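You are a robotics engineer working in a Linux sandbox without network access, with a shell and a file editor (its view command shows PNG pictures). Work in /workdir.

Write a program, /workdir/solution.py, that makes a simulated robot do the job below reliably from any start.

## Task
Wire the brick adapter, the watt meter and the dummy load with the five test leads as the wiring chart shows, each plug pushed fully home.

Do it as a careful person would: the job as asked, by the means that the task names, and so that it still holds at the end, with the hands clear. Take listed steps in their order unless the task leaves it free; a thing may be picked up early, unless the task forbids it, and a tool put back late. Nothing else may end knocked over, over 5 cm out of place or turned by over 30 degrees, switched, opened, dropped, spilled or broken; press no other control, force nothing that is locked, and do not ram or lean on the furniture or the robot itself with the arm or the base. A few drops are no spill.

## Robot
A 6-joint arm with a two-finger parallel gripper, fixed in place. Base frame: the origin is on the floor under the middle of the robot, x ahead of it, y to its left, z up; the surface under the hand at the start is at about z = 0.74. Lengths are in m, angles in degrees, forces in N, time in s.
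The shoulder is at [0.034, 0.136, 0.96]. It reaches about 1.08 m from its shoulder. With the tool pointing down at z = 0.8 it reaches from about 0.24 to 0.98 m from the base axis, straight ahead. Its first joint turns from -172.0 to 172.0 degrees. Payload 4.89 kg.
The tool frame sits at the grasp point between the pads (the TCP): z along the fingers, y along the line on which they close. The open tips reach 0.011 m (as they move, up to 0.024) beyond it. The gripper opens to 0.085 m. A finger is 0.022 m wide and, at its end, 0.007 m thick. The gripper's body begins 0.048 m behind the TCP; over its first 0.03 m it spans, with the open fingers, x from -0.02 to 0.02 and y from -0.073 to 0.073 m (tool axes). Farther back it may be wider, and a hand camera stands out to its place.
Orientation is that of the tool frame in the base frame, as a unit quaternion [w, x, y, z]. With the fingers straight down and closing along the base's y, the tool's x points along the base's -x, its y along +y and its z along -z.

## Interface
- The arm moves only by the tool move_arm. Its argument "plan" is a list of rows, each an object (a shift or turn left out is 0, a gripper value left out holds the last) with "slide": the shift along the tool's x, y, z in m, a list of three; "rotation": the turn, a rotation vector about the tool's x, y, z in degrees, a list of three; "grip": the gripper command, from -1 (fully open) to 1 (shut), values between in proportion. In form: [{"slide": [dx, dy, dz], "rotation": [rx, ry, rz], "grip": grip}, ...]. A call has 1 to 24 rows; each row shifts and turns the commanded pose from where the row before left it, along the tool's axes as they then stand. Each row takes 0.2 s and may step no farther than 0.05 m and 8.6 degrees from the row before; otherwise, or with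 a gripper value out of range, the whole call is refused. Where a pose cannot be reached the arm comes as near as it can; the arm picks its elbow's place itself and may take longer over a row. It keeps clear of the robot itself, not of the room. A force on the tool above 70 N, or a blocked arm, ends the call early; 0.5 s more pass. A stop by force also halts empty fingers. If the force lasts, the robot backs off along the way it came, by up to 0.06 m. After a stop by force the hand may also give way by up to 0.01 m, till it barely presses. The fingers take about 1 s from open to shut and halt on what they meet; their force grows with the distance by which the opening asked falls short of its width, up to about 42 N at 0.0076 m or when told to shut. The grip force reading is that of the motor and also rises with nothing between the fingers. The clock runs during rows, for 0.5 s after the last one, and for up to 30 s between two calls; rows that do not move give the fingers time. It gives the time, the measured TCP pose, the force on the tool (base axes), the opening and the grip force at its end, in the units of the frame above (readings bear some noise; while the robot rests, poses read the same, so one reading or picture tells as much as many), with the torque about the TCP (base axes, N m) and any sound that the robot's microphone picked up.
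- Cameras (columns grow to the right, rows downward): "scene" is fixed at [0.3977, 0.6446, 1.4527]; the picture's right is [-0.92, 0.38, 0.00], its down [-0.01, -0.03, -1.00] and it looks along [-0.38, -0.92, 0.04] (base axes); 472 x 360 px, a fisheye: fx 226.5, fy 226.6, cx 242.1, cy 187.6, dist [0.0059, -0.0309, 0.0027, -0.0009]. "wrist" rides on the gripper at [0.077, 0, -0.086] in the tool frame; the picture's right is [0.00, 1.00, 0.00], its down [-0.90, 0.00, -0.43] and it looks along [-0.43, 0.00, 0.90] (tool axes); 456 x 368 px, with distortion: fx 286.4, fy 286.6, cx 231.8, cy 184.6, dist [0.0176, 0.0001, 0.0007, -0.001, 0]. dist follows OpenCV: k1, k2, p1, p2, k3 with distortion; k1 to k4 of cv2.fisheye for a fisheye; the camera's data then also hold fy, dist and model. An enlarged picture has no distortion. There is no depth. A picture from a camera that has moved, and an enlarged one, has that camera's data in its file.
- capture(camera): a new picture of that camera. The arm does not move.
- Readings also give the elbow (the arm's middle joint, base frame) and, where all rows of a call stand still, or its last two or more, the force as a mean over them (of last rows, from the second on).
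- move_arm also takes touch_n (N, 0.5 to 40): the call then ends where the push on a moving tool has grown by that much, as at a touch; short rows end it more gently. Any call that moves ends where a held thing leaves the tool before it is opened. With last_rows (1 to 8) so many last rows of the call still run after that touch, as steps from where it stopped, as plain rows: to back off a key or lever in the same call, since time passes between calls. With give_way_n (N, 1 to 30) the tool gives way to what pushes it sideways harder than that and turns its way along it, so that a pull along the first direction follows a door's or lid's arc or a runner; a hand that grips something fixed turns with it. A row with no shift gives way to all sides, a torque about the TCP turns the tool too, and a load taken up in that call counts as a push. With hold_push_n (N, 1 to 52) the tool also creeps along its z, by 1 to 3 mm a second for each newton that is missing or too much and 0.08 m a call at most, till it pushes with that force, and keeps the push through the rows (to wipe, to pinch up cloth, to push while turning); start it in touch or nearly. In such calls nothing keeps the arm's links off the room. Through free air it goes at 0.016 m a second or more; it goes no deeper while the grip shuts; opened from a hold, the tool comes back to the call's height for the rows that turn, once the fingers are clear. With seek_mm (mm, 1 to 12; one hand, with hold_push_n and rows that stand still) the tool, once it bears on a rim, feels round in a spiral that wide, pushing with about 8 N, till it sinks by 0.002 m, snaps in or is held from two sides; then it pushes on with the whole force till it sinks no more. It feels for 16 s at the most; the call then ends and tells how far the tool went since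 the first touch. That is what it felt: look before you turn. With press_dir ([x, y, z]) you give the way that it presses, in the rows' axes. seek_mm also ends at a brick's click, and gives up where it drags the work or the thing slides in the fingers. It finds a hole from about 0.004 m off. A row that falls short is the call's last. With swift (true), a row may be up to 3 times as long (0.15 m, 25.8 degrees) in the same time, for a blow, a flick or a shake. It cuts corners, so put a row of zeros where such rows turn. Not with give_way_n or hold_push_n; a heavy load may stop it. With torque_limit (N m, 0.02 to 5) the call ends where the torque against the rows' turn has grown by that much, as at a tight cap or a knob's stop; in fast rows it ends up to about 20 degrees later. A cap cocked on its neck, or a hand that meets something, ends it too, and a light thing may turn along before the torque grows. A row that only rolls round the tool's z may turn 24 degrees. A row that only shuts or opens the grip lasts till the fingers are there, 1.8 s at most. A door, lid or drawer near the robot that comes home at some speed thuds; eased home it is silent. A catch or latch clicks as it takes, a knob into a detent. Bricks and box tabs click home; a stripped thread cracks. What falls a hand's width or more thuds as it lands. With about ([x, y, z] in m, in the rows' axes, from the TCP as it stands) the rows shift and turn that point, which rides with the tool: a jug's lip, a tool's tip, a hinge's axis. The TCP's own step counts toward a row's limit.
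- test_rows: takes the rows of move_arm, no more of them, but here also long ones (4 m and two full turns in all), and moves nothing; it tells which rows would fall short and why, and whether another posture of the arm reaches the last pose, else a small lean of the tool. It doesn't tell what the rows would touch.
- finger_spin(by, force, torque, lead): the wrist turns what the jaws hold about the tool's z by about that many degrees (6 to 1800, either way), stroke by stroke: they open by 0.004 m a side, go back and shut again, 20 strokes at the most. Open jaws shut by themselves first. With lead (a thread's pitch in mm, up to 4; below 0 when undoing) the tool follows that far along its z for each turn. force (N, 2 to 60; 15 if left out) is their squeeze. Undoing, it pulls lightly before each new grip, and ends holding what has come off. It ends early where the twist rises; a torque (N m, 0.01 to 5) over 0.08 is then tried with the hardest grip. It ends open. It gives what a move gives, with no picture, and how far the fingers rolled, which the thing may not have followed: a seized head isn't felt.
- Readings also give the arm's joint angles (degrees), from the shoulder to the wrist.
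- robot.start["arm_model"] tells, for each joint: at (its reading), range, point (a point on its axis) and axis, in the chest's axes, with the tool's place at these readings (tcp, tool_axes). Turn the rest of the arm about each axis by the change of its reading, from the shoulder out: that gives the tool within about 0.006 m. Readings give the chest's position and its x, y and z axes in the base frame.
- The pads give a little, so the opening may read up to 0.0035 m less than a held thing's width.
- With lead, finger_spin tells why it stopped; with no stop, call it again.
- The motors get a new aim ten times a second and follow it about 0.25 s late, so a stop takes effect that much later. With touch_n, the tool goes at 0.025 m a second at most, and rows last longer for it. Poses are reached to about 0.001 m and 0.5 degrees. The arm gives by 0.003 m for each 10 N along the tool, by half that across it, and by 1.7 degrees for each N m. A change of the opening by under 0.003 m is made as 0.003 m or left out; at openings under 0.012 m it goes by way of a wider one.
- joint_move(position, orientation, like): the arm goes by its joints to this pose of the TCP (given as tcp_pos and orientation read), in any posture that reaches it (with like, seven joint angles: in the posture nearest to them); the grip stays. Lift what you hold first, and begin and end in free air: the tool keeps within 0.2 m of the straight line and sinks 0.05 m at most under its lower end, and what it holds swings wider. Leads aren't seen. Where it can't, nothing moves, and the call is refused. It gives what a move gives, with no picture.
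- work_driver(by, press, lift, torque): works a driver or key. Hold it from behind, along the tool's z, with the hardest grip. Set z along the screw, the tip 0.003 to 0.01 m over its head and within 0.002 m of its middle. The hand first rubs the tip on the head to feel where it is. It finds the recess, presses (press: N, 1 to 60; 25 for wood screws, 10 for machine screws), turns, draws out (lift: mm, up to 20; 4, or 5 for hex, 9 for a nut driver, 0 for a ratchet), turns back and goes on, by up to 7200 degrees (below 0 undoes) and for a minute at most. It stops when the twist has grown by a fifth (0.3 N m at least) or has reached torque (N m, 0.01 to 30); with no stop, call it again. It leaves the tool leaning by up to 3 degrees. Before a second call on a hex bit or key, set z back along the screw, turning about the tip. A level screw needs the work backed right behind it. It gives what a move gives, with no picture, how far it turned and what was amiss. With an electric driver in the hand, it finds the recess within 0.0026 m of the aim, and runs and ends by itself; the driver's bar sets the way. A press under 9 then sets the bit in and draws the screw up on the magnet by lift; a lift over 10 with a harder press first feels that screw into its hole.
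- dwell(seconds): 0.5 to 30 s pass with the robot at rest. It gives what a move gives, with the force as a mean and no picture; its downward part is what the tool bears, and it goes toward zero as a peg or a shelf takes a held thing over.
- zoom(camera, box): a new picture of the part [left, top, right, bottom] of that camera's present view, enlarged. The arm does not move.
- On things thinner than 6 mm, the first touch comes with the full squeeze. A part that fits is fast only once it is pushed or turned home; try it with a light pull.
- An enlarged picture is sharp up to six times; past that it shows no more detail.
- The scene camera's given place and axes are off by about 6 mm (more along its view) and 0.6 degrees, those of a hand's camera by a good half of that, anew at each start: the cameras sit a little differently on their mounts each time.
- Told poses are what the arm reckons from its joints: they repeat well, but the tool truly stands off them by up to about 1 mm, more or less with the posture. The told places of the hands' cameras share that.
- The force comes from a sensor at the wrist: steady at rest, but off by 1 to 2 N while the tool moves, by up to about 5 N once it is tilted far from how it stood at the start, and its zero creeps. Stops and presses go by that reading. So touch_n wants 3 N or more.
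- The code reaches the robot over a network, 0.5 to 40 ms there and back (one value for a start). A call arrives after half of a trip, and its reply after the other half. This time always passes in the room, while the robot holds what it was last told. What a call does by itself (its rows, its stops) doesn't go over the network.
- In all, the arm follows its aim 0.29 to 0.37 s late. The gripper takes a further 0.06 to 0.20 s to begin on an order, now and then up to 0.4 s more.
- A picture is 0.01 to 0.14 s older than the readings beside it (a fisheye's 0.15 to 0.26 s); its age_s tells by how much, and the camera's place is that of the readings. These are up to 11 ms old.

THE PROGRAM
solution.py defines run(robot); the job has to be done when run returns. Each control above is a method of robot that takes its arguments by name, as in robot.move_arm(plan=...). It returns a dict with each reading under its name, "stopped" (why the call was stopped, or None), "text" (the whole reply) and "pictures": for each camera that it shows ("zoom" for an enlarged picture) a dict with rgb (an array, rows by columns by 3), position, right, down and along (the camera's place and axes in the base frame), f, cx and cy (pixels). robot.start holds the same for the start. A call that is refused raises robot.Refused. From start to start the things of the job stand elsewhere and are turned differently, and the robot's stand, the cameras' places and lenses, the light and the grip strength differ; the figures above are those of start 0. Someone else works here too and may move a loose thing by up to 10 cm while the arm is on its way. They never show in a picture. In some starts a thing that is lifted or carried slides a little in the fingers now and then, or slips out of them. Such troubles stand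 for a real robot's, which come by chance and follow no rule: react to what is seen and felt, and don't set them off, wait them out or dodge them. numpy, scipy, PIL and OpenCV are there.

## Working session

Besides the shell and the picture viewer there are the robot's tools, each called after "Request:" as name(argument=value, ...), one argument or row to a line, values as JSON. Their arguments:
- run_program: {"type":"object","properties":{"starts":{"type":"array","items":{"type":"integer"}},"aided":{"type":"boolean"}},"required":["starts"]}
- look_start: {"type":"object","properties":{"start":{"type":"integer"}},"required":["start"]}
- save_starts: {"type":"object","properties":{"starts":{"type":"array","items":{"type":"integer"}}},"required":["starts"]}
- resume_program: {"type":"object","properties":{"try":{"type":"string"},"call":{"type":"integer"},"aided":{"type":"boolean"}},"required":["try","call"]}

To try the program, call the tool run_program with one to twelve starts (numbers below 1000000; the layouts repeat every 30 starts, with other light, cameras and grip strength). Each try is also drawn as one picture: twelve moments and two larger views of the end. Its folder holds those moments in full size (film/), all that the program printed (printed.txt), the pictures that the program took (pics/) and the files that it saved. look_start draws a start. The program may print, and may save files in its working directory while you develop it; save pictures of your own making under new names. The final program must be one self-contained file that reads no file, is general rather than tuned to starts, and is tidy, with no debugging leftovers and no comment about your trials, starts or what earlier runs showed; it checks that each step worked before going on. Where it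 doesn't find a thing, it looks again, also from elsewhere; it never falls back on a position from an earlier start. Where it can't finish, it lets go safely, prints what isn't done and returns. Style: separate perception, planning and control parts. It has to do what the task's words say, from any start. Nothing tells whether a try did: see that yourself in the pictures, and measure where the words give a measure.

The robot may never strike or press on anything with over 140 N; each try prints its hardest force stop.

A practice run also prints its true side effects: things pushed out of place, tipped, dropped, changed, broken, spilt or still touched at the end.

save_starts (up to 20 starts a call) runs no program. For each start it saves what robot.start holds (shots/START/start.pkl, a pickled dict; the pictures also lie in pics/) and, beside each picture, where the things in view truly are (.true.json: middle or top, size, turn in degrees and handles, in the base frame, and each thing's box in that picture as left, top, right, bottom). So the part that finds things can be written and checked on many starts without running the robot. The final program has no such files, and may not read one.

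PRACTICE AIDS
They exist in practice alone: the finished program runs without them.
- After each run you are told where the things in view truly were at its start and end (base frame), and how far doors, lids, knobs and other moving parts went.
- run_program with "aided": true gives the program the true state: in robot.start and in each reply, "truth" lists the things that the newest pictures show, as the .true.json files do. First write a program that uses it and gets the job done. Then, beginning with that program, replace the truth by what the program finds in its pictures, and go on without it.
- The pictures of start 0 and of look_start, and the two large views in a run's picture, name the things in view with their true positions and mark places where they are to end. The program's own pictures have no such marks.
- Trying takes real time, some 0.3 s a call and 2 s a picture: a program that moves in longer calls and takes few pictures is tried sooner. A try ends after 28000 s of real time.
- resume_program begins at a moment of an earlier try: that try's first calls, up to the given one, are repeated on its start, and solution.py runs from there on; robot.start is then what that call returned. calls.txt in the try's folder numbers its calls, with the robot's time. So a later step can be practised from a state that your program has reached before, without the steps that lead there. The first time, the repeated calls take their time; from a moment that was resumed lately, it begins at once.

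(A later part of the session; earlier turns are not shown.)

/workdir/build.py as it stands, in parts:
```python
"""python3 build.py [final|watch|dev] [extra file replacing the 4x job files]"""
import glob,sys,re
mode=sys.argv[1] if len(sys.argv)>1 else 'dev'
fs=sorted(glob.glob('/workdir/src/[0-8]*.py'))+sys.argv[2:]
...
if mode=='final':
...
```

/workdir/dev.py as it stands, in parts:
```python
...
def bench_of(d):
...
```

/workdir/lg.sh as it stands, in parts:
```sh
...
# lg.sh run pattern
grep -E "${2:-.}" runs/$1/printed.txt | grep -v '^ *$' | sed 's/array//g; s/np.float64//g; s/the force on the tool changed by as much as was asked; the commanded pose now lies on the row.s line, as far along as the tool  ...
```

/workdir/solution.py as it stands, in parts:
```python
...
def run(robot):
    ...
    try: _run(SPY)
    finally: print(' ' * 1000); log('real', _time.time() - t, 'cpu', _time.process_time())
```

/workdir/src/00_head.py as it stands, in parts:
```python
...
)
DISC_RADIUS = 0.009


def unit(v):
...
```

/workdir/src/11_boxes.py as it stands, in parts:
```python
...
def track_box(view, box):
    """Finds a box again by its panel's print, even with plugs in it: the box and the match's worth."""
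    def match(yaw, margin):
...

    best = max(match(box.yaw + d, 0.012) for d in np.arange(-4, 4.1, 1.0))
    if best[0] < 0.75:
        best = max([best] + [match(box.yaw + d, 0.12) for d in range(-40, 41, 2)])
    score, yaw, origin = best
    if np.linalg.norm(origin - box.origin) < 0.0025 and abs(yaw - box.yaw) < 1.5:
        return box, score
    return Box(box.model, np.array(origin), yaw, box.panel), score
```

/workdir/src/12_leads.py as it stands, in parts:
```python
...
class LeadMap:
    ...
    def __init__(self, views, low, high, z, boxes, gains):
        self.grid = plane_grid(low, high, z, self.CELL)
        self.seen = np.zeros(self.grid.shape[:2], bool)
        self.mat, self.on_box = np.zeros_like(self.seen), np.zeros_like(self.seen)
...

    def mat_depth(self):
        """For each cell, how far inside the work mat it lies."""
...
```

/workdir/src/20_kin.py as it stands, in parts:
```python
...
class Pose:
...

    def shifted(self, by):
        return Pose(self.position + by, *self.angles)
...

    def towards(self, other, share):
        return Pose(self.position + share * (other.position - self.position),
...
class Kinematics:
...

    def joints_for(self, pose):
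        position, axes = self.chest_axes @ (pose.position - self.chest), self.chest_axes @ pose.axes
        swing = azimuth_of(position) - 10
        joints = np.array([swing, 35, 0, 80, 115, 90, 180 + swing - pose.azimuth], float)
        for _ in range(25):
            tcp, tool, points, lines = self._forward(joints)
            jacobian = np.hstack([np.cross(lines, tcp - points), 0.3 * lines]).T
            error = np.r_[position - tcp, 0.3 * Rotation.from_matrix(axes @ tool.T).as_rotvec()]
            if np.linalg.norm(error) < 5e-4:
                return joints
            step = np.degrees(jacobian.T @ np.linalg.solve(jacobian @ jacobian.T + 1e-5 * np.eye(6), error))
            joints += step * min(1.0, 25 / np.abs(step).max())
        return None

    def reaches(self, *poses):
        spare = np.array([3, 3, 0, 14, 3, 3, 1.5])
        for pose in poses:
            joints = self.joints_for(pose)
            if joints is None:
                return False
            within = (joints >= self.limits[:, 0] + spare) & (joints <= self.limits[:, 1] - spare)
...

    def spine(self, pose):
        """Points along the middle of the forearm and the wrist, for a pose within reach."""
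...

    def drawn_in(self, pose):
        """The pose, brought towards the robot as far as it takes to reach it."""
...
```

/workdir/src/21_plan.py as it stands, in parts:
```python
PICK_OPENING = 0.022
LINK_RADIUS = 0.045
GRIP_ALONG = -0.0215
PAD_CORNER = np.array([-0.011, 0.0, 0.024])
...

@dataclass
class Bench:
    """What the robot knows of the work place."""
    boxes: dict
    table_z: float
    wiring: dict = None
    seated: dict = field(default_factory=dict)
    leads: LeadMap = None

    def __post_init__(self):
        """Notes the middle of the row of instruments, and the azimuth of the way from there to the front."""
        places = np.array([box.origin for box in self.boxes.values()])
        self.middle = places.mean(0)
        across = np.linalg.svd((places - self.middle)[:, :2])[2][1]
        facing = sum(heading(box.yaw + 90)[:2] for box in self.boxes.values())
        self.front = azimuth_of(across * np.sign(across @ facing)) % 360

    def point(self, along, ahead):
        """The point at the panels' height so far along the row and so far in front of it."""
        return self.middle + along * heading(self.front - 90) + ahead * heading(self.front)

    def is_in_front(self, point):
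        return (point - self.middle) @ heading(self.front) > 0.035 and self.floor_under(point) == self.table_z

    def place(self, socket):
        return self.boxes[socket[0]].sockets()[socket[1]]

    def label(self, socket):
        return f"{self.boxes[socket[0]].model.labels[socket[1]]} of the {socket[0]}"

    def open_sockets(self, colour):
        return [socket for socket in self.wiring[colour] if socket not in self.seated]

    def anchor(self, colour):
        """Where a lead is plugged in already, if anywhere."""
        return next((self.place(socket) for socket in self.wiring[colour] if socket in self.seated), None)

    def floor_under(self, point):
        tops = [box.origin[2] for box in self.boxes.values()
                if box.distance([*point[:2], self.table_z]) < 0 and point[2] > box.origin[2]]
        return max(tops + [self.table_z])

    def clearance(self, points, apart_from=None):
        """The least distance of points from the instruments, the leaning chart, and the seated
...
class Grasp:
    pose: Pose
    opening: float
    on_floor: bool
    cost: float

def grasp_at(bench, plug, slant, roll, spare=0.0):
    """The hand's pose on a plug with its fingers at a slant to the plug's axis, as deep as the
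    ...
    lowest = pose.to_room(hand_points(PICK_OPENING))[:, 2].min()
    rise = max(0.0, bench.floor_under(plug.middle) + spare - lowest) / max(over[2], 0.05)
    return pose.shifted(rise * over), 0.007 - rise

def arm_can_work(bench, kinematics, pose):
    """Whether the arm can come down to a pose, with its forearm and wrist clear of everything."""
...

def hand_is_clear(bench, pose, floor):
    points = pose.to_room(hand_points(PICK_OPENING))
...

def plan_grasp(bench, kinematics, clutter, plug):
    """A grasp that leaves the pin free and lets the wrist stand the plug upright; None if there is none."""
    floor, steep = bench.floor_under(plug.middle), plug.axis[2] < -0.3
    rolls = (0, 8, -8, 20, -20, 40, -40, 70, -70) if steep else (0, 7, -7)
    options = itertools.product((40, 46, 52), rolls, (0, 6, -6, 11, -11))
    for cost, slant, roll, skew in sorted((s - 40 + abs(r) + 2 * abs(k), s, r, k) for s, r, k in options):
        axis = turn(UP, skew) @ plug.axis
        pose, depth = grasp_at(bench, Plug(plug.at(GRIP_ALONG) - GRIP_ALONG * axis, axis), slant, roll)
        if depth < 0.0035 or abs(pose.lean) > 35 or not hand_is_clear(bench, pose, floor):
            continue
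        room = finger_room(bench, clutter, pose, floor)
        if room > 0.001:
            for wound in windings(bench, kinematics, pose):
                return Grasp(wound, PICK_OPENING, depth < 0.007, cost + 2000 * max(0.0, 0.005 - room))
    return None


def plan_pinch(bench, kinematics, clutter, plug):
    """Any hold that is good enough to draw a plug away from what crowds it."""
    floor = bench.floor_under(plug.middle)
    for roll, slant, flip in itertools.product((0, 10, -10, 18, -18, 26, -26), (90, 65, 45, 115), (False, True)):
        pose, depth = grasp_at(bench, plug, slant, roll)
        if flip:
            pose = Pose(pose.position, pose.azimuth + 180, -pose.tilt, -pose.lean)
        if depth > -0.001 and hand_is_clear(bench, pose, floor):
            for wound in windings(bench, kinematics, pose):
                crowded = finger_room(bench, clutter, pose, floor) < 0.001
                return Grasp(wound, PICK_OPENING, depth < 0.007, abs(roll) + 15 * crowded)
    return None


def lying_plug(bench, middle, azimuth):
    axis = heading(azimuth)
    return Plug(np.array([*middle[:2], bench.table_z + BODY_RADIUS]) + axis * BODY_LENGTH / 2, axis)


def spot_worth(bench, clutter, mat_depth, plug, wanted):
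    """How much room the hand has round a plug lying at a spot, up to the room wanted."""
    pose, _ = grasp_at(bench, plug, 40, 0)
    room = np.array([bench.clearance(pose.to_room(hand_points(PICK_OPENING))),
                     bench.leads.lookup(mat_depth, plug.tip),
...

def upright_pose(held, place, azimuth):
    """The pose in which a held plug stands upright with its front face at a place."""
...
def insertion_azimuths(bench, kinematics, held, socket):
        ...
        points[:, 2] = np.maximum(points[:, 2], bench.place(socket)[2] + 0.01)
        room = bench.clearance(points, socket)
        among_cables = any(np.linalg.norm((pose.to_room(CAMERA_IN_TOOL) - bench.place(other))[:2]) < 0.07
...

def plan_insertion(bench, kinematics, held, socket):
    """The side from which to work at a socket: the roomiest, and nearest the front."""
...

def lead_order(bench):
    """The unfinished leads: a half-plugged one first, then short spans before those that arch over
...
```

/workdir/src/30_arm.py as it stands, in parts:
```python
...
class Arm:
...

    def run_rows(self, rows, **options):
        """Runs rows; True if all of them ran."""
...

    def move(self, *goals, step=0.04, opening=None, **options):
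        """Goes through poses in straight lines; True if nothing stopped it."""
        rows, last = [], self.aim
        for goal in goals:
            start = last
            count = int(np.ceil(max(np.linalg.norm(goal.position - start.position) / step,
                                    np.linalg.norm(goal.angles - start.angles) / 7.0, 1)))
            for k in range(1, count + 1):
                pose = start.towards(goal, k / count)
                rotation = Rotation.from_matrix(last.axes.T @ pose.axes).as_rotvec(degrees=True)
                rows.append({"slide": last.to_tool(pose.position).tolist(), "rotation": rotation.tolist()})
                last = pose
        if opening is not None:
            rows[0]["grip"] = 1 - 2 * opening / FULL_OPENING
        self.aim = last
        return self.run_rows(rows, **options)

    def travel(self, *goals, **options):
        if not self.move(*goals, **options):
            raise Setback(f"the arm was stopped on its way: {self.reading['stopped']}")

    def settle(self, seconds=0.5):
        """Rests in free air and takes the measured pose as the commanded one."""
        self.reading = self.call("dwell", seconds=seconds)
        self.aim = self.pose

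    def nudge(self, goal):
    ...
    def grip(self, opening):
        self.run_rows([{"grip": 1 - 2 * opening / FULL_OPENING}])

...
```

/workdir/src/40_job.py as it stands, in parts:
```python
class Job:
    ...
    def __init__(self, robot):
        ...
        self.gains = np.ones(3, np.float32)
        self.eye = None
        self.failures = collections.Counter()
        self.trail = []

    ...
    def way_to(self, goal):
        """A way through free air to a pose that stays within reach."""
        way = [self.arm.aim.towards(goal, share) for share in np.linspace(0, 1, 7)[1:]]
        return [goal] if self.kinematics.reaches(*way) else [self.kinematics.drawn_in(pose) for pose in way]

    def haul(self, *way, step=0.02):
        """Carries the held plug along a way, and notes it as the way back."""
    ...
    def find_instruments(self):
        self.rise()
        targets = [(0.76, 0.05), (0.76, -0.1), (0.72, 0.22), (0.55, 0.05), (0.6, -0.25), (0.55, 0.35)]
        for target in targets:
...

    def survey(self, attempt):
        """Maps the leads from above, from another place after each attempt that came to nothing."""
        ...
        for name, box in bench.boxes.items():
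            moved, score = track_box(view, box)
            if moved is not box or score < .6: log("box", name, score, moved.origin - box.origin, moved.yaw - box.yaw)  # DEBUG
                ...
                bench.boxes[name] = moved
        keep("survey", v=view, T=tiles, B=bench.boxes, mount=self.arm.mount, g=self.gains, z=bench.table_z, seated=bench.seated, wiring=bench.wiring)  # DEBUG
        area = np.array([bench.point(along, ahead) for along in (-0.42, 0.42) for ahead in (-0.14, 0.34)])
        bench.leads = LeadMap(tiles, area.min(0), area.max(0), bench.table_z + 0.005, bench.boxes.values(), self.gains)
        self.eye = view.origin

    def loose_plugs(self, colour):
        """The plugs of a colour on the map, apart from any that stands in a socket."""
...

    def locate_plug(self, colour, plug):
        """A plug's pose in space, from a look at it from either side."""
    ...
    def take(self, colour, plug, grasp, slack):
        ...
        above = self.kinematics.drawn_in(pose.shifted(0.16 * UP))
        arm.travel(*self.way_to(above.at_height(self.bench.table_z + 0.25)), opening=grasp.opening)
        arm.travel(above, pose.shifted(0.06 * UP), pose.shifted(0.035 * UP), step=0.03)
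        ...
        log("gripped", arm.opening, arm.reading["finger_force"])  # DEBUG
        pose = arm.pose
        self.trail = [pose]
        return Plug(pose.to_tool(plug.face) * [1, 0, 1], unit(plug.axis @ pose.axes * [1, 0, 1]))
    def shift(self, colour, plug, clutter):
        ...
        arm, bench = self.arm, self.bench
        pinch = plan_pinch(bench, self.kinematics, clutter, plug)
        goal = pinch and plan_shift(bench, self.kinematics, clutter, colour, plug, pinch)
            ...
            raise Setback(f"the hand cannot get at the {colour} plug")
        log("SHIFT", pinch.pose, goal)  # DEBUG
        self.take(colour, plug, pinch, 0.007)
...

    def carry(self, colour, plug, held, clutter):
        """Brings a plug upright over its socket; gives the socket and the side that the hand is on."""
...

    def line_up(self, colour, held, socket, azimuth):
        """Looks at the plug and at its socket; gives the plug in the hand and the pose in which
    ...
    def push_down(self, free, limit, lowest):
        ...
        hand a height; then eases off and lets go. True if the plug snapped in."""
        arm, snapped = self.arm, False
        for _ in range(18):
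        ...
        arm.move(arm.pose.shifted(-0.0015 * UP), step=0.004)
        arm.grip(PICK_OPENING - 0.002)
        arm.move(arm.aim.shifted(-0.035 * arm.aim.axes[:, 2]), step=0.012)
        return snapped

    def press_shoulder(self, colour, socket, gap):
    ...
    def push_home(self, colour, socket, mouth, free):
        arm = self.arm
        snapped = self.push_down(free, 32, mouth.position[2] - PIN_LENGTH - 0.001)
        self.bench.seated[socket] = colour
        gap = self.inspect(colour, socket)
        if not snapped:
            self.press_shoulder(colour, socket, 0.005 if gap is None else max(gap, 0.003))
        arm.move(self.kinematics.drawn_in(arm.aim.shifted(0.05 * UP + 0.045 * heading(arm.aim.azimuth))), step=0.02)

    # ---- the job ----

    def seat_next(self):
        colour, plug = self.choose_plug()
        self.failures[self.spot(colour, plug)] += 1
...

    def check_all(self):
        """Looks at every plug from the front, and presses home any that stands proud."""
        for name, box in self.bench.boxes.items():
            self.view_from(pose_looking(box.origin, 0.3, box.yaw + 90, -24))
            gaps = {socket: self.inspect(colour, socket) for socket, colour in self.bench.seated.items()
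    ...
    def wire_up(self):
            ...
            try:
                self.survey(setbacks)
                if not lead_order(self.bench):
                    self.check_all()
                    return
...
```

```bash
cd /workdir && python3 - <<'E'
from ed import *
# ---- kinematics: spheres with radii
between('20','    def spine(','    def drawn_in','''    def links(self, joints):
        """The middles and the radii of balls that fill the forearm and the wrist."""
        _, _, points, axes = self._forward(joints)
        elbow, first, second, flange = points[3:]
        third = second + axes[5] * ((flange - second) @ axes[5])
        forearm = np.linspace(elbow, first, 25)
        wrist = [np.linspace(a - 0.02 * unit(b - a), b, 10) for a, b in itertools.pairwise((first, second, third, flange))]
        return self.chest + np.vstack([forearm] + wrist) @ self.chest_axes, np.repeat([0.062, 0.048], [25, 30])

''')
between('20','    def joints_for','    def links','''    def joints_for(self, pose):
        """The joint angles for a pose; None if it is out of reach or too near a joint's limit."""
        position, axes = self.chest_axes @ (pose.position - self.chest), self.chest_axes @ pose.axes
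        swing, spare = azimuth_of(position) - 10, np.array([3, 3, 0, 14, 3, 3, 2.5])
        joints = np.array([swing, 35, 0, 80, 115, 90, 180 + swing - pose.azimuth], float)
        for _ in range(20):
            tcp, tool, points, lines = self._forward(joints)
            error = np.r_[position - tcp, 0.3 * Rotation.from_matrix(axes @ tool.T).as_rotvec()]
            if np.linalg.norm(error) < 5e-4:
                within = (joints >= self.limits[:, 0] + spare) & (joints <= self.limits[:, 1] - spare)
                return joints if within[self.moving].all() else None
            jacobian = np.hstack([np.cross(lines, tcp - points), 0.3 * lines]).T
            step = np.degrees(jacobian.T @ np.linalg.solve(jacobian @ jacobian.T + 1e-5 * np.eye(6), error))
            joints += step * min(1.0, 25 / np.abs(step).max())
        return None

    def reaches(self, *poses):
        return all(self.joints_for(pose) is not None for pose in poses)

''')
# ---- planning
sub('21','LINK_RADIUS = 0.045\n','')
between('21','    def clearance(','@dataclass\nclass Grasp','''    def clearance(self, points, radii=0.0, apart_from=None):
        """The least distance of points or balls from the instruments, the leaning chart, and the
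        seated plugs with the stiff first bit of their cables."""
        gaps = [box.distance(points) for box in self.boxes.values()]
        for socket in self.seated:
            if socket != apart_from:
                offset = points - self.place(socket)
                offset[:, 2] -= np.clip(offset[:, 2], 0, TAIL_LENGTH + 0.012)
                gaps.append(np.linalg.norm(offset, axis=1) - BODY_RADIUS)
        ahead, height = (points - self.middle) @ heading(self.front) + CHART_BEHIND, points[:, 2] - self.table_z
        sine, cosine = np.sin(np.radians(CHART_LEAN)), np.cos(np.radians(CHART_LEAN))
        gaps.append(np.maximum(ahead * cosine + height * sine, height - CHART_HEIGHT))
        return float((np.min(gaps, 0) - radii).min())


''')
sub('00','DISC_RADIUS = 0.009\n','DISC_RADIUS = 0.009\nCHART_BEHIND, CHART_HEIGHT, CHART_LEAN = 0.125, 0.27, 27.0\n')
between('21','def arm_can_work','def hand_is_clear','''def held_in(pose, plug):
    """Where a plug is in the tool frame once the fingers have closed on it at a pose."""
    return Plug(pose.to_tool(plug.face) * [1, 0, 1], unit(plug.axis @ pose.axes * [1, 0, 1]))


def arm_room(bench, kinematics, pose):
    """How far the forearm and the wrist keep from everything at a pose; below zero if it is out of reach."""
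    joints = kinematics.joints_for(pose)
    return -1.0 if joints is None else bench.clearance(*kinematics.links(joints))


def wind_wrist(bench, kinematics, pose):
    """The pose with the wrist wound so that the arm can come down to it; None if it cannot."""
    for azimuth in (pose.azimuth % 360, pose.azimuth % 360 + 360):
        wound = Pose(pose.position, azimuth, pose.tilt, pose.lean)
        if azimuth < 400 and arm_room(bench, kinematics, wound) > 0.003 and kinematics.reaches(wound.shifted(0.06 * UP)):
            return wound
    return None


''')
between('21','def plan_grasp','def upright_pose','''def plan_grasp(bench, kinematics, clutter, plug):
    """A grasp that leaves the pin free and lets the wrist stand the plug upright; None if there is none."""
    floor, steep, best = bench.floor_under(plug.middle), plug.axis[2] < -0.3, None
    rolls = (0, 8, -8, 20, -20, 40, -40, 70, -70) if steep else (0, 7, -7)
    options = itertools.product((40, 46, 52), rolls, (0, 6, -6, 11, -11))
    for cost, slant, roll, skew in sorted((s - 40 + abs(r) + 2 * abs(k), s, r, k) for s, r, k in options):
        if best and best.cost <= cost:
            break
        axis = turn(UP, skew) @ plug.axis
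        pose, depth = grasp_at(bench, Plug(plug.at(GRIP_ALONG) - GRIP_ALONG * axis, axis), slant, roll)
        if depth < 0.0035 or abs(pose.lean) > 35 or not hand_is_clear(bench, pose, floor):
            continue
        room = finger_room(bench, clutter, pose, floor)
        pose = wind_wrist(bench, kinematics, pose) if room > 0.001 else None
        if pose:
            cost += 2000 * max(0.0, 0.005 - room) + 500 * max(0.0, 0.025 - arm_room(bench, kinematics, pose))
            if not best or cost < best.cost:
                best = Grasp(pose, depth < 0.007, cost)
    return best


def lying_plug(bench, middle, azimuth):
    axis = heading(azimuth)
    return Plug(np.array([*middle[:2], bench.table_z + BODY_RADIUS]) + axis * BODY_LENGTH / 2, axis)


def spot_worth(bench, kinematics, clutter, plug):
    """How good a spot is for a plug to lie at and be taken from; None if it will not do."""
    inside = bench.leads.lookup(bench.leads.mat_depth, plug.middle)
    if inside < 0.035:
        return None
    pose, _ = grasp_at(bench, plug, 46, 0)
    pose.azimuth %= 360
    hand, arm = bench.clearance(pose.to_room(hand_points(PICK_OPENING))), arm_room(bench, kinematics, pose)
    if hand < 0.006 or arm < -0.01:
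        return None
    free = bench.leads.lookup(clutter, plug.at(GRIP_ALONG))
    return np.minimum([inside, hand, arm, free], [0.06, 0.03, 0.05, 0.04]) @ [300, 400, 500, 300]


def plan_pinches(bench, kinematics, clutter, plug):
    """Holds that are good enough to draw a plug away from what crowds it, the better ones first."""
    floor, pinches = bench.floor_under(plug.middle), []
    for roll, slant, flip in itertools.product((0, 10, -10, 18, -18, 26, -26), (90, 65, 45, 115), (False, True)):
        pose, depth = grasp_at(bench, plug, slant, roll)
        if flip:
            pose = Pose(pose.position, pose.azimuth + 180, -pose.tilt, -pose.lean)
        pose = wind_wrist(bench, kinematics, pose) if depth > -0.001 and hand_is_clear(bench, pose, floor) else None
        if pose:
            crowded = finger_room(bench, clutter, pose, floor) < 0.001
            pinches.append(Grasp(pose, depth < 0.007, abs(roll) + 15 * crowded))
        if len(pinches) == 6:
            break
    return sorted(pinches, key=lambda pinch: pinch.cost)


def plan_shift(bench, kinematics, clutter, colour, plug):
    """A pinch on a plug, and the pose that sets it down where it can be taken properly; None if there is none."""
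    anchor, level = bench.anchor(colour), unit(plug.axis * [1, 1, 0])
    root = plug.middle - 0.25 * level if anchor is None else anchor
    pinches, spots = plan_pinches(bench, kinematics, clutter, plug), []
    for along, ahead in itertools.product(np.arange(-0.36, 0.37, 0.02), np.arange(0.08, 0.25, 0.02)):
        place = bench.point(along, ahead)
        reach, way = np.linalg.norm((place - root)[:2]), np.linalg.norm((place - plug.middle)[:2])
        if anchor is None:
            fitting = reach > 0.23 and way < (0.14 if bench.is_in_front(plug.middle) else 0.3)
        else:
            fitting = 0.215 < reach < 0.26
        if pinches and fitting and way > 0.02:
            spot = lying_plug(bench, place, azimuth_of(place - root))
            worth = spot_worth(bench, kinematics, clutter, spot)
            if worth is not None:
                spots.append((worth - 60 * way, spot))
    flatten = turn(np.cross(level, UP), -np.degrees(np.arcsin(plug.axis[2])))
    for (_, spot), pinch in itertools.product(sorted(spots, key=lambda item: -item[0])[:20], pinches):
        azimuth, tilt, lean = angles_of(turn(UP, azimuth_of(spot.axis) - azimuth_of(level)) @ flatten @ pinch.pose.axes)
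        azimuth = pinch.pose.azimuth + wrap(azimuth - pinch.pose.azimuth)
        pose = pose_placing(pinch.pose.to_tool(plug.middle), spot.middle, azimuth, tilt, lean)
        if (arm_room(bench, kinematics, pose) > 0.003 and kinematics.reaches(pose.shifted(0.06 * UP))
                and hand_is_clear(bench, pose, bench.table_z)):
            return pinch, pose
    return None


''')
sub('21','''    opening: float
    on_floor''','''    on_floor''')
sub('21','bench.clearance(points, socket)','bench.clearance(points, apart_from=socket)')
sub('21','arm_can_work(bench, kinematics, pose)','arm_room(bench, kinematics, pose) > 0.01')
sub('21','def grasp_at(bench, plug, slant, roll, spare=0.0)','def grasp_at(bench, plug, slant, roll)')
sub('21','+ spare - lowest','- lowest')
between('21','def plan_insertion','def lead_order','''@dataclass
class Delivery:
    """Where a plug goes and from which side. A lead's first plug goes by way of a pose from which
    the hanging lead is let down, so that its other plug comes to lie in the open."""
    socket: tuple
    azimuth: float
    hang: Pose = None


def plan_second_end(bench, kinematics, held, colour):
    """Works from the roomiest side, and from as near the front as may be."""
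    socket, = bench.open_sockets(colour)
    sides = insertion_azimuths(bench, kinematics, held, socket)
    if not sides:
        return None
    return Delivery(socket, max(sides, key=lambda azimuth: 5000 * sides[azimuth] - abs(azimuth - bench.front)))


def plan_first_end(bench, kinematics, clutter, held, colour):
    """The cable arches away from the hand, so the free plug is landed off to the hand's side, and
    comes to point between the two ways."""
    @functools.cache
    def landing(socket, way, pointing):
        spot = lying_plug(bench, bench.place(socket) + 0.215 * heading(way), pointing)
        return spot, spot_worth(bench, kinematics, clutter, spot)

    options = []
    for socket in bench.wiring[colour]:
        sides = insertion_azimuths(bench, kinematics, held, socket)
        for way, (azimuth, room) in itertools.product(bench.front + np.arange(-64, 65, 8), sides.items()):
            if 40 < abs(azimuth - way) < 120:
                spot, worth = landing(socket, way, round(way + 0.42 * (azimuth - way), -1))
                if worth is not None:
                    worth += 1000 * room - 0.1 * abs(abs(azimuth - way) - 75) - 0.03 * abs(azimuth - bench.front)
                    options.append((worth, socket, azimuth, spot))
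    for _, socket, azimuth, spot in sorted(options, key=lambda option: -option[0]):
        over = spot.face + HANG_OFFSET * heading(azimuth) + (HANG_LENGTH + 0.03) * UP
        hang = pose_placing(held.face, over, azimuth, upright_pose(held, over, azimuth).tilt + HANG_TILT)
        if kinematics.reaches(hang):
            log("first end", socket, round(azimuth), spot.middle[:2], round(azimuth_of(spot.middle - bench.place(socket))), round(azimuth_of(spot.axis)), round(_))  # DEBUG
            return Delivery(socket, azimuth, hang)
    return None


def plan_delivery(bench, kinematics, clutter, held, colour):
    if bench.anchor(colour) is None:
        return plan_first_end(bench, kinematics, clutter, held, colour)
    return plan_second_end(bench, kinematics, held, colour)


''')
s=open('src/21_plan.py').read()
s+='''def loose_plugs(bench, colour):
    """The plugs of a colour on the map, apart from any that stands in a socket."""
    def is_seated(plug):
        sight = unit(bench.leads.eye - plug.middle)
        return any(np.linalg.norm(np.cross(bench.place(socket) + 0.015 * UP - plug.middle, sight)) < 0.016
                   for socket, seated in bench.seated.items() if seated == colour)

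    plugs = [plug for plug in bench.leads.plugs(colour) if not is_seated(plug)]
    log(colour, [(p.middle[:2].round(3).tolist(), round(azimuth_of(p.axis)), round(p.score, 2)) for p in plugs])  # DEBUG
    return plugs


def choose_plug(bench, kinematics, tried):
    """The colour and the plug to take next, given those tried in vain; None if no plug is in sight."""
    options = []
    for rank, colour in enumerate(lead_order(bench)):
        clutter, wanted = bench.leads.clutter(colour), len(bench.open_sockets(colour))
        for number, plug in enumerate(loose_plugs(bench, colour)):
            lying = lying_plug(bench, plug.middle, azimuth_of(plug.axis))
            grasp = plan_grasp(bench, kinematics, clutter, lying)
            if grasp:
                cost = grasp.cost + 0.08 * abs(grasp.pose.azimuth - 150)
            else:
                shift = plan_shift(bench, kinematics, clutter, colour, lying)
                cost = 60 + (shift[0].cost if shift else 70)
            repeats = sum(other == colour and np.linalg.norm(place - plug.middle) < 0.04 for other, place in tried)
            options.append((cost + 15 * rank + 100 * wanted + 150 * (number >= wanted) + 45 * repeats, colour, plug))
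        if options and min(option[0] for option in options) < 215 + 15 * rank:
            break
    return min(options, key=lambda option: option[0])[1:] if options else None


'''
open('src/21_plan.py','w').write(s)
sub('12','''    def mat_depth(self):''','''    @functools.cached_property
    def mat_depth(self):''')
sub('12','''        self.grid = plane_grid(low, high, z, self.CELL)
''','''        self.eye = views[0].origin
        self.grid = plane_grid(low, high, z, self.CELL)
''')
# ---- arm
between('30','    def run_rows','    def travel','''    def move(self, *goals, step=0.04, opening=None, **options):
        """Goes through poses in straight lines; True if it was neither stopped nor fell short."""
        poses = [self.aim]
        for start, goal in itertools.pairwise((self.aim, *goals)):
            count = int(np.ceil(max(np.linalg.norm(goal.position - start.position) / step,
                                    np.linalg.norm(goal.angles - start.angles) / 7.0, 1)))
            poses += [start.towards(goal, k / count) for k in range(1, count + 1)]
        rows = [{"slide": last.to_tool(pose.position).tolist(), "rotation": last.turn_to(pose).tolist()}
                for last, pose in itertools.pairwise(poses)]
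        if opening is not None:
            rows[0]["grip"] = 1 - 2 * opening / FULL_OPENING
        for part in np.array_split(np.arange(len(rows)), (len(rows) + 23) // 24):
            self.reading = self.call("move_arm", plan=[rows[k] for k in part], **options)
            self.aim, pose = poses[part[-1] + 1], self.pose
            if "heard" in self.reading: log("   heard", self.reading["heard"])  # DEBUG
            slack = 1 + np.linalg.norm(self.force) / 6
            astray = (np.linalg.norm(pose.position - self.aim.position) > 0.006 * slack
                      or np.linalg.norm(pose.turn_to(self.aim)) > 2 * slack)
            if self.reading["stopped"] or astray:
                log("   stop:", self.reading["stopped"] or "ASTRAY " + self.reading["text"][:200].replace("\\n", "|"), self.reading["tcp_pos"], self.reading["force"])  # DEBUG
                self.aim = pose
                return False
        return True

''')
sub('30','''f"the arm was stopped on its way: {self.reading['stopped']}"''','''f"the arm did not get there: {self.reading['stopped'] or 'it fell short'}"''')
sub('30','self.run_rows([{"grip": 1 - 2 * opening / FULL_OPENING}])','self.reading = self.call("move_arm", plan=[{"grip": 1 - 2 * opening / FULL_OPENING}])')
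sub('20','''    def towards(self''','''    def turn_to(self, other):
        """The rotation vector, in this pose's axes and in degrees, that leads to another."""
        return Rotation.from_matrix(self.axes.T @ other.axes).as_rotvec(degrees=True)

    def towards(self''')
# ---- job
between('40','        way = [self.arm.aim.towards','    def haul','''        start = self.arm.aim
        count = 4 + int(np.linalg.norm(goal.angles - start.angles) / 13)
        way = [start.towards(goal, k / count) for k in range(1, count + 1)]
        return [goal] if self.kinematics.reaches(*way) else [self.kinematics.drawn_in(pose) for pose in way]

''')
between('40','    def loose_plugs','    def locate_plug','')
sub('40','''        self.eye = None
        self.failures = collections.Counter()
''','''        self.tried = []
''')
sub('40','''        self.eye = view.origin
''','')
sub('40','self.eye','self.bench.leads.eye',0)
between('40','            moved, score = track_box','        keep("survey"','''            if view.past_fingers(box.sockets(), 15).all():
                bench.boxes[name] = track_box(view, box)
''')
between('11','    best = max(match(box.yaw + d, 0.012)',None,'''    best = max(match(box.yaw + d, 0.012) for d in np.arange(-4, 4.1, 1.0))
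    if best[0] < 0.75:
        farther = max(match(box.yaw + d, 0.12) for d in range(-40, 41, 2))
        log("box", box.model.name, best, farther)  # DEBUG
        best = farther if farther[0] > best[0] + 0.1 else best
    score, yaw, origin = best
    if score < 0.6 or (np.linalg.norm(origin - box.origin) < 0.003 and abs(yaw - box.yaw) < 1.5):
        return box
    log("box MOVED", box.model.name, score, origin - box.origin, yaw - box.yaw)  # DEBUG
    return Box(box.model, np.array(origin), yaw, box.panel)


''')
sub('11',"even with plugs in it: the box and the match's worth.","even with plugs in it.")
sub('40','grasp.opening','PICK_OPENING')
between('40','        pose = arm.pose\n        self.trail = [pose]','    def shift','''        self.trail = [arm.pose]
        return held_in(arm.pose, plug)

''')
between('40','        pinch = plan_pinch(','        log("SHIFT"','''        plan = plan_shift(bench, self.kinematics, clutter, colour, plug)
        if plan is None:
            raise Setback(f"the hand cannot get at the {colour} plug")
        pinch, goal = plan
''')
sub('40','log("SHIFT", pinch.pose, goal)','log("SHIFT", pinch.pose.position, pinch.pose.angles.round(), goal.position, goal.angles.round())')
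between('40','    def carry(','    def line_up','''    def carry(self, colour, plug, held, delivery):
        """Brings a plug upright over its socket."""
        arm, bench, start = self.arm, self.bench, self.arm.aim
        if delivery.hang:
            drawn = start.shifted(-0.12 * heading(start.azimuth)).at_height(bench.table_z + 0.3)
            self.haul(start.shifted(0.06 * UP), self.kinematics.drawn_in(drawn), step=0.025)
            self.haul(*self.way_to(delivery.hang.shifted(0.05 * UP)), step=0.025)
            self.haul(delivery.hang, step=0.015)
            arm.settle(1.0)
            scene("hang", delivery.hang.position - .2 * UP, 75)  # DEBUG
            self.haul(delivery.hang.shifted(-0.06 * UP))
        else:
            inward = unit((bench.anchor(colour) - start.position) * [1, 1, 0])
            z = bench.middle[2] + (0.09 if bench.is_in_front(plug.middle) else 0.18)
            self.haul(start.shifted(0.04 * UP), self.kinematics.drawn_in(start.shifted(0.02 * inward).at_height(z)))
        home = upright_pose(held, bench.place(delivery.socket), delivery.azimuth)
        self.haul(*self.way_to(home.shifted(0.07 * UP + 0.03 * heading(delivery.azimuth))), home.shifted(0.06 * UP))
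        arm.settle()
        scene("hover", home.position, 55)  # DEBUG

''')
between('40','        arm, snapped = self.arm, False','        arm.grip(PICK_OPENING - 0.002)','''        arm, since_snap = self.arm, 0
        for _ in range(18):
            push = arm.force - free
            log("  push", round((arm.pose.position[2] - lowest) * 1000, 1), push)  # DEBUG
            if since_snap > 2 or push[2] > limit or arm.pose.position[2] < lowest:
                break
            arm.move(arm.aim.shifted([*(0.00012 * push[:2]), -0.003]), step=0.002)
            if since_snap or "snap" in arm.reading.get("heard", ""):
                since_snap += 1
        self.trail = []
        arm.move(arm.pose.shifted(-0.0025 * UP), step=0.004)
''')
sub('40','''        return snapped
''','''        return since_snap > 0
''')
sub('40','mouth.position[2] - PIN_LENGTH - 0.001)','mouth.position[2] - PIN_LENGTH - 0.0015)')
sub('40','''        if not snapped:
            self.press_shoulder(colour, socket, 0.005 if gap is None else max(gap, 0.003))
''','''        if not snapped:
            self.press_shoulder(colour, socket, max(gap or 0.005, 0.003))
        elif gap is not None and gap > 0.001:
            self.press_shoulder(colour, socket, gap)
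''')
between('40','        colour, plug = self.choose_plug()','    def check_all','''        colour, plug = self.find_plug()
        self.tried.append((colour, plug.middle))
        clutter = self.bench.leads.clutter(colour)
        plug = self.locate_plug(colour, plug)
        grasp = plan_grasp(self.bench, self.kinematics, clutter, plug)
        if grasp is None:
            self.shift(colour, plug, clutter)
            return
        delivery = plan_delivery(self.bench, self.kinematics, clutter, held_in(grasp.pose, plug), colour)
        if delivery is None:
            raise Setback(f"no socket for the {colour} lead is within reach")
        held = self.take(colour, plug, grasp, 0.0035)
        self.check_hold(colour)
        self.carry(colour, plug, held, delivery)
        mouth, free = self.enter(colour, held, delivery.socket, delivery.azimuth)
        self.push_home(colour, delivery.socket, mouth, free)

''')
sub('40','''    def seat_next(self):''','''    def find_plug(self):
        """Looks from one place after another till a plug that is still to go in is in sight."""
        for viewpoint in ((0, 0.02, 14), (0.1, 0.05, 0), (-0.12, 0.05, 0), (0, -0.08, 18), (0, 0.14, 20)):
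            self.survey(*viewpoint)
            choice = choose_plug(self.bench, self.kinematics, self.tried)
            if choice:
                return choice
        raise Setback("no loose plug is in sight")

    def seat_next(self):''')
between('40','    def survey(','        self.rise()\n        self.view_from(pose_looking(bench.point(along','''    def survey(self, along, ahead, tilt):
        """Maps the leads from above, and notes where the instruments stand now."""
        bench = self.bench
''')
sub('40','''                self.survey(setbacks)
                if not lead_order(self.bench):
''','''                if not lead_order(self.bench):
''')
sub('40','''presses home any that stands proud."""
''','''presses home any that stands proud."""
        self.survey(0, 0.02, 14)
''')
E
cat > t6.py <<'E'
exec(open('dev.py').read())
for run in sys.argv[1:]:
    kin=kin_of(run);b=bench_of(K(run,'survey')[0][1]);print(run,b.front)
    t=time.time();print(choose_plug(b,kin,[]),time.time()-t)
    for order in (lead_order(b),lead_order(b)[::-1]):
        b.seated={}
        for c in order:
            t=time.time();print('  ',c,end=' ');D=plan_first_end(b,kin,b.leads.clutter(c),HELD,c)
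            if D is None: print('NONE');b.seated.update({s:c for s in b.wiring[c]});continue
            b.seated[D.socket]=c;D=plan_second_end(b,kin,HELD,c);b.seated.update({s:c for s in b.wiring[c]})
            if D is None or time.time()-t>1.5: print('     second',D,time.time()-t)
E
python3 t6.py 011_start0 011_start11 011_start21 009_start10 | sed 's/np.float64//g'
```

```text
011_start0 91.02155336093212
red [([0.463, 0.147], 180, 0.92), ([0.835, 0.169], 6, 0.92)]
('red', Plug(face=array([0.4479, 0.1472, 0.7432]), axis=array([-1.,  0.,  0.]))) 0.22885704040527344
   red first end ('brick adapter', 1) 168 [0.8054 0.187 ] 123 140 62
   black first end ('watt meter', 3) 157 [0.7026 0.2145] 107 130 60
   green first end ('watt meter', 0) 77 [0.5223 0.1956] 131 110 68
   blue first end ('dummy load', 1) 149 [0.5015 0.2137] 99 120 62
   orange first end ('dummy load', 0) 129 [0.5263 0.2156] 83 100 63
   orange first end ('dummy load', 0) 129 [0.5558 0.2099] 75 100 70
   blue first end ('watt meter', 1) 77 [0.5803 0.2055] 123 100 66
   green first end ('watt meter', 0) 147 [0.7741 0.2177] 59 100 65
   black first end ('brick adapter', 0) 148 [0.8539 0.2205] 99 120 58
   red first end ('brick adapter', 1) 88 [0.7815 0.169 ] 131 110 55
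011_start11 83.673645659309
red [([0.53, 0.261], 180, 0.95), ([0.902, 0.26], 0, 0.94)]
('red', Plug(face=array([0.5149, 0.261 , 0.7442]), axis=array([-1.,  0.,  0.]))) 0.4416494369506836
   red first end ('watt meter', 4) 164 [0.7773 0.2979] 100 130 69
   black first end ('watt meter', 3) 164 [0.7425 0.3018] 100 130 69
   green first end ('watt meter', 0) 164 [0.609  0.3066] 108 130 68
   blue first end ('dummy load', 1) 170 [0.6555 0.3169] 60 110 63
   orange first end ('dummy load', 0) 160 [0.5937 0.3302] 68 110 64
   orange first end ('watt meter', 2) 154 [0.7676 0.3076] 84 110 70
   blue first end ('watt meter', 1) 154 [0.7623 0.3061] 76 110 69
   green first end ('watt meter', 0) 134 [0.756  0.3007] 68 100 65
   black first end ('watt meter', 3) 74 [0.6855 0.2837] 116 100 45
   red first end ('watt meter', 4) 84 [0.6942 0.2649] 124 110 42
011_start21 90.00072077359988
red [([0.522, 0.205], 180, 0.95), ([0.894, 0.198], 0, 0.82)]
('red', Plug(face=array([0.5075, 0.2054, 0.7456]), axis=array([-1.,  0.,  0.]))) 0.21290326118469238
   red first end ('watt meter', 4) 179 [0.7534 0.2741] 114 140 65
   black first end ('watt meter', 3) 179 [0.747 0.279] 106 140 65
   green first end ('dummy load', 2) 135 [0.7045 0.2671] 66 100 70
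   blue first end ('dummy load', 1) 165 [0.6696 0.27  ] 66 110 57
   orange first end ('dummy load', 0) 155 [0.6066 0.2833] 74 110 63
   orange first end ('watt meter', 2) 169 [0.7418 0.2798] 98 130 65
   blue first end ('watt meter', 1) 159 [0.7671 0.2743] 82 110 65
   green first end ('watt meter', 0) 139 [0.79   0.2524] 66 100 61
   black first end ('brick adapter', 0) 97 [0.7743 0.2185] 138 120 49
   red first end ('watt meter', 4) 79 [0.7027 0.2424] 130 110 43
009_start10 92.01114805755626
red [([0.955, 0.261], 0, 0.96), ([0.582, 0.261], 180, 0.96)]
('red', Plug(face=array([0.5674, 0.2609, 0.7451]), axis=array([-1.,  0.,  0.]))) 0.1874384880065918
   red first end ('watt meter', 4) 180 [0.7626 0.2948] 116 140 69
   black first end ('watt meter', 3) 180 [0.756  0.2998] 108 140 68
   green first end ('dummy load', 2) 31 [0.573  0.3167] 108 80 70
   blue first end ('dummy load', 1) 171 [0.538  0.3163] 108 130 69
   orange first end ('dummy load', 0) 171 [0.5321 0.3232] 100 130 68
   orange first end ('watt meter', 2) 160 [0.8105 0.3029] 84 120 70
   blue first end ('dummy load', 1) 41 [0.538  0.3163] 108 80 69
   green first end ('dummy load', 2) 41 [0.5452 0.3054] 116 80 65
   black first end ('brick adapter', 0) 103 [0.7719 0.2375] 148 130 52
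   red first end ('watt meter', 4) 80 [0.713  0.2613] 132 110 52
```

```bash
cd /workdir && python3 - <<'E'
from ed import *
sub('90',"print(' ' * 1000); ","print(' ' * 2200); ")
E
python3 build.py dev; python3 -m pyflakes solution.py 2>&1 | head
```

```text
python3.13: No module named pyflakes
```

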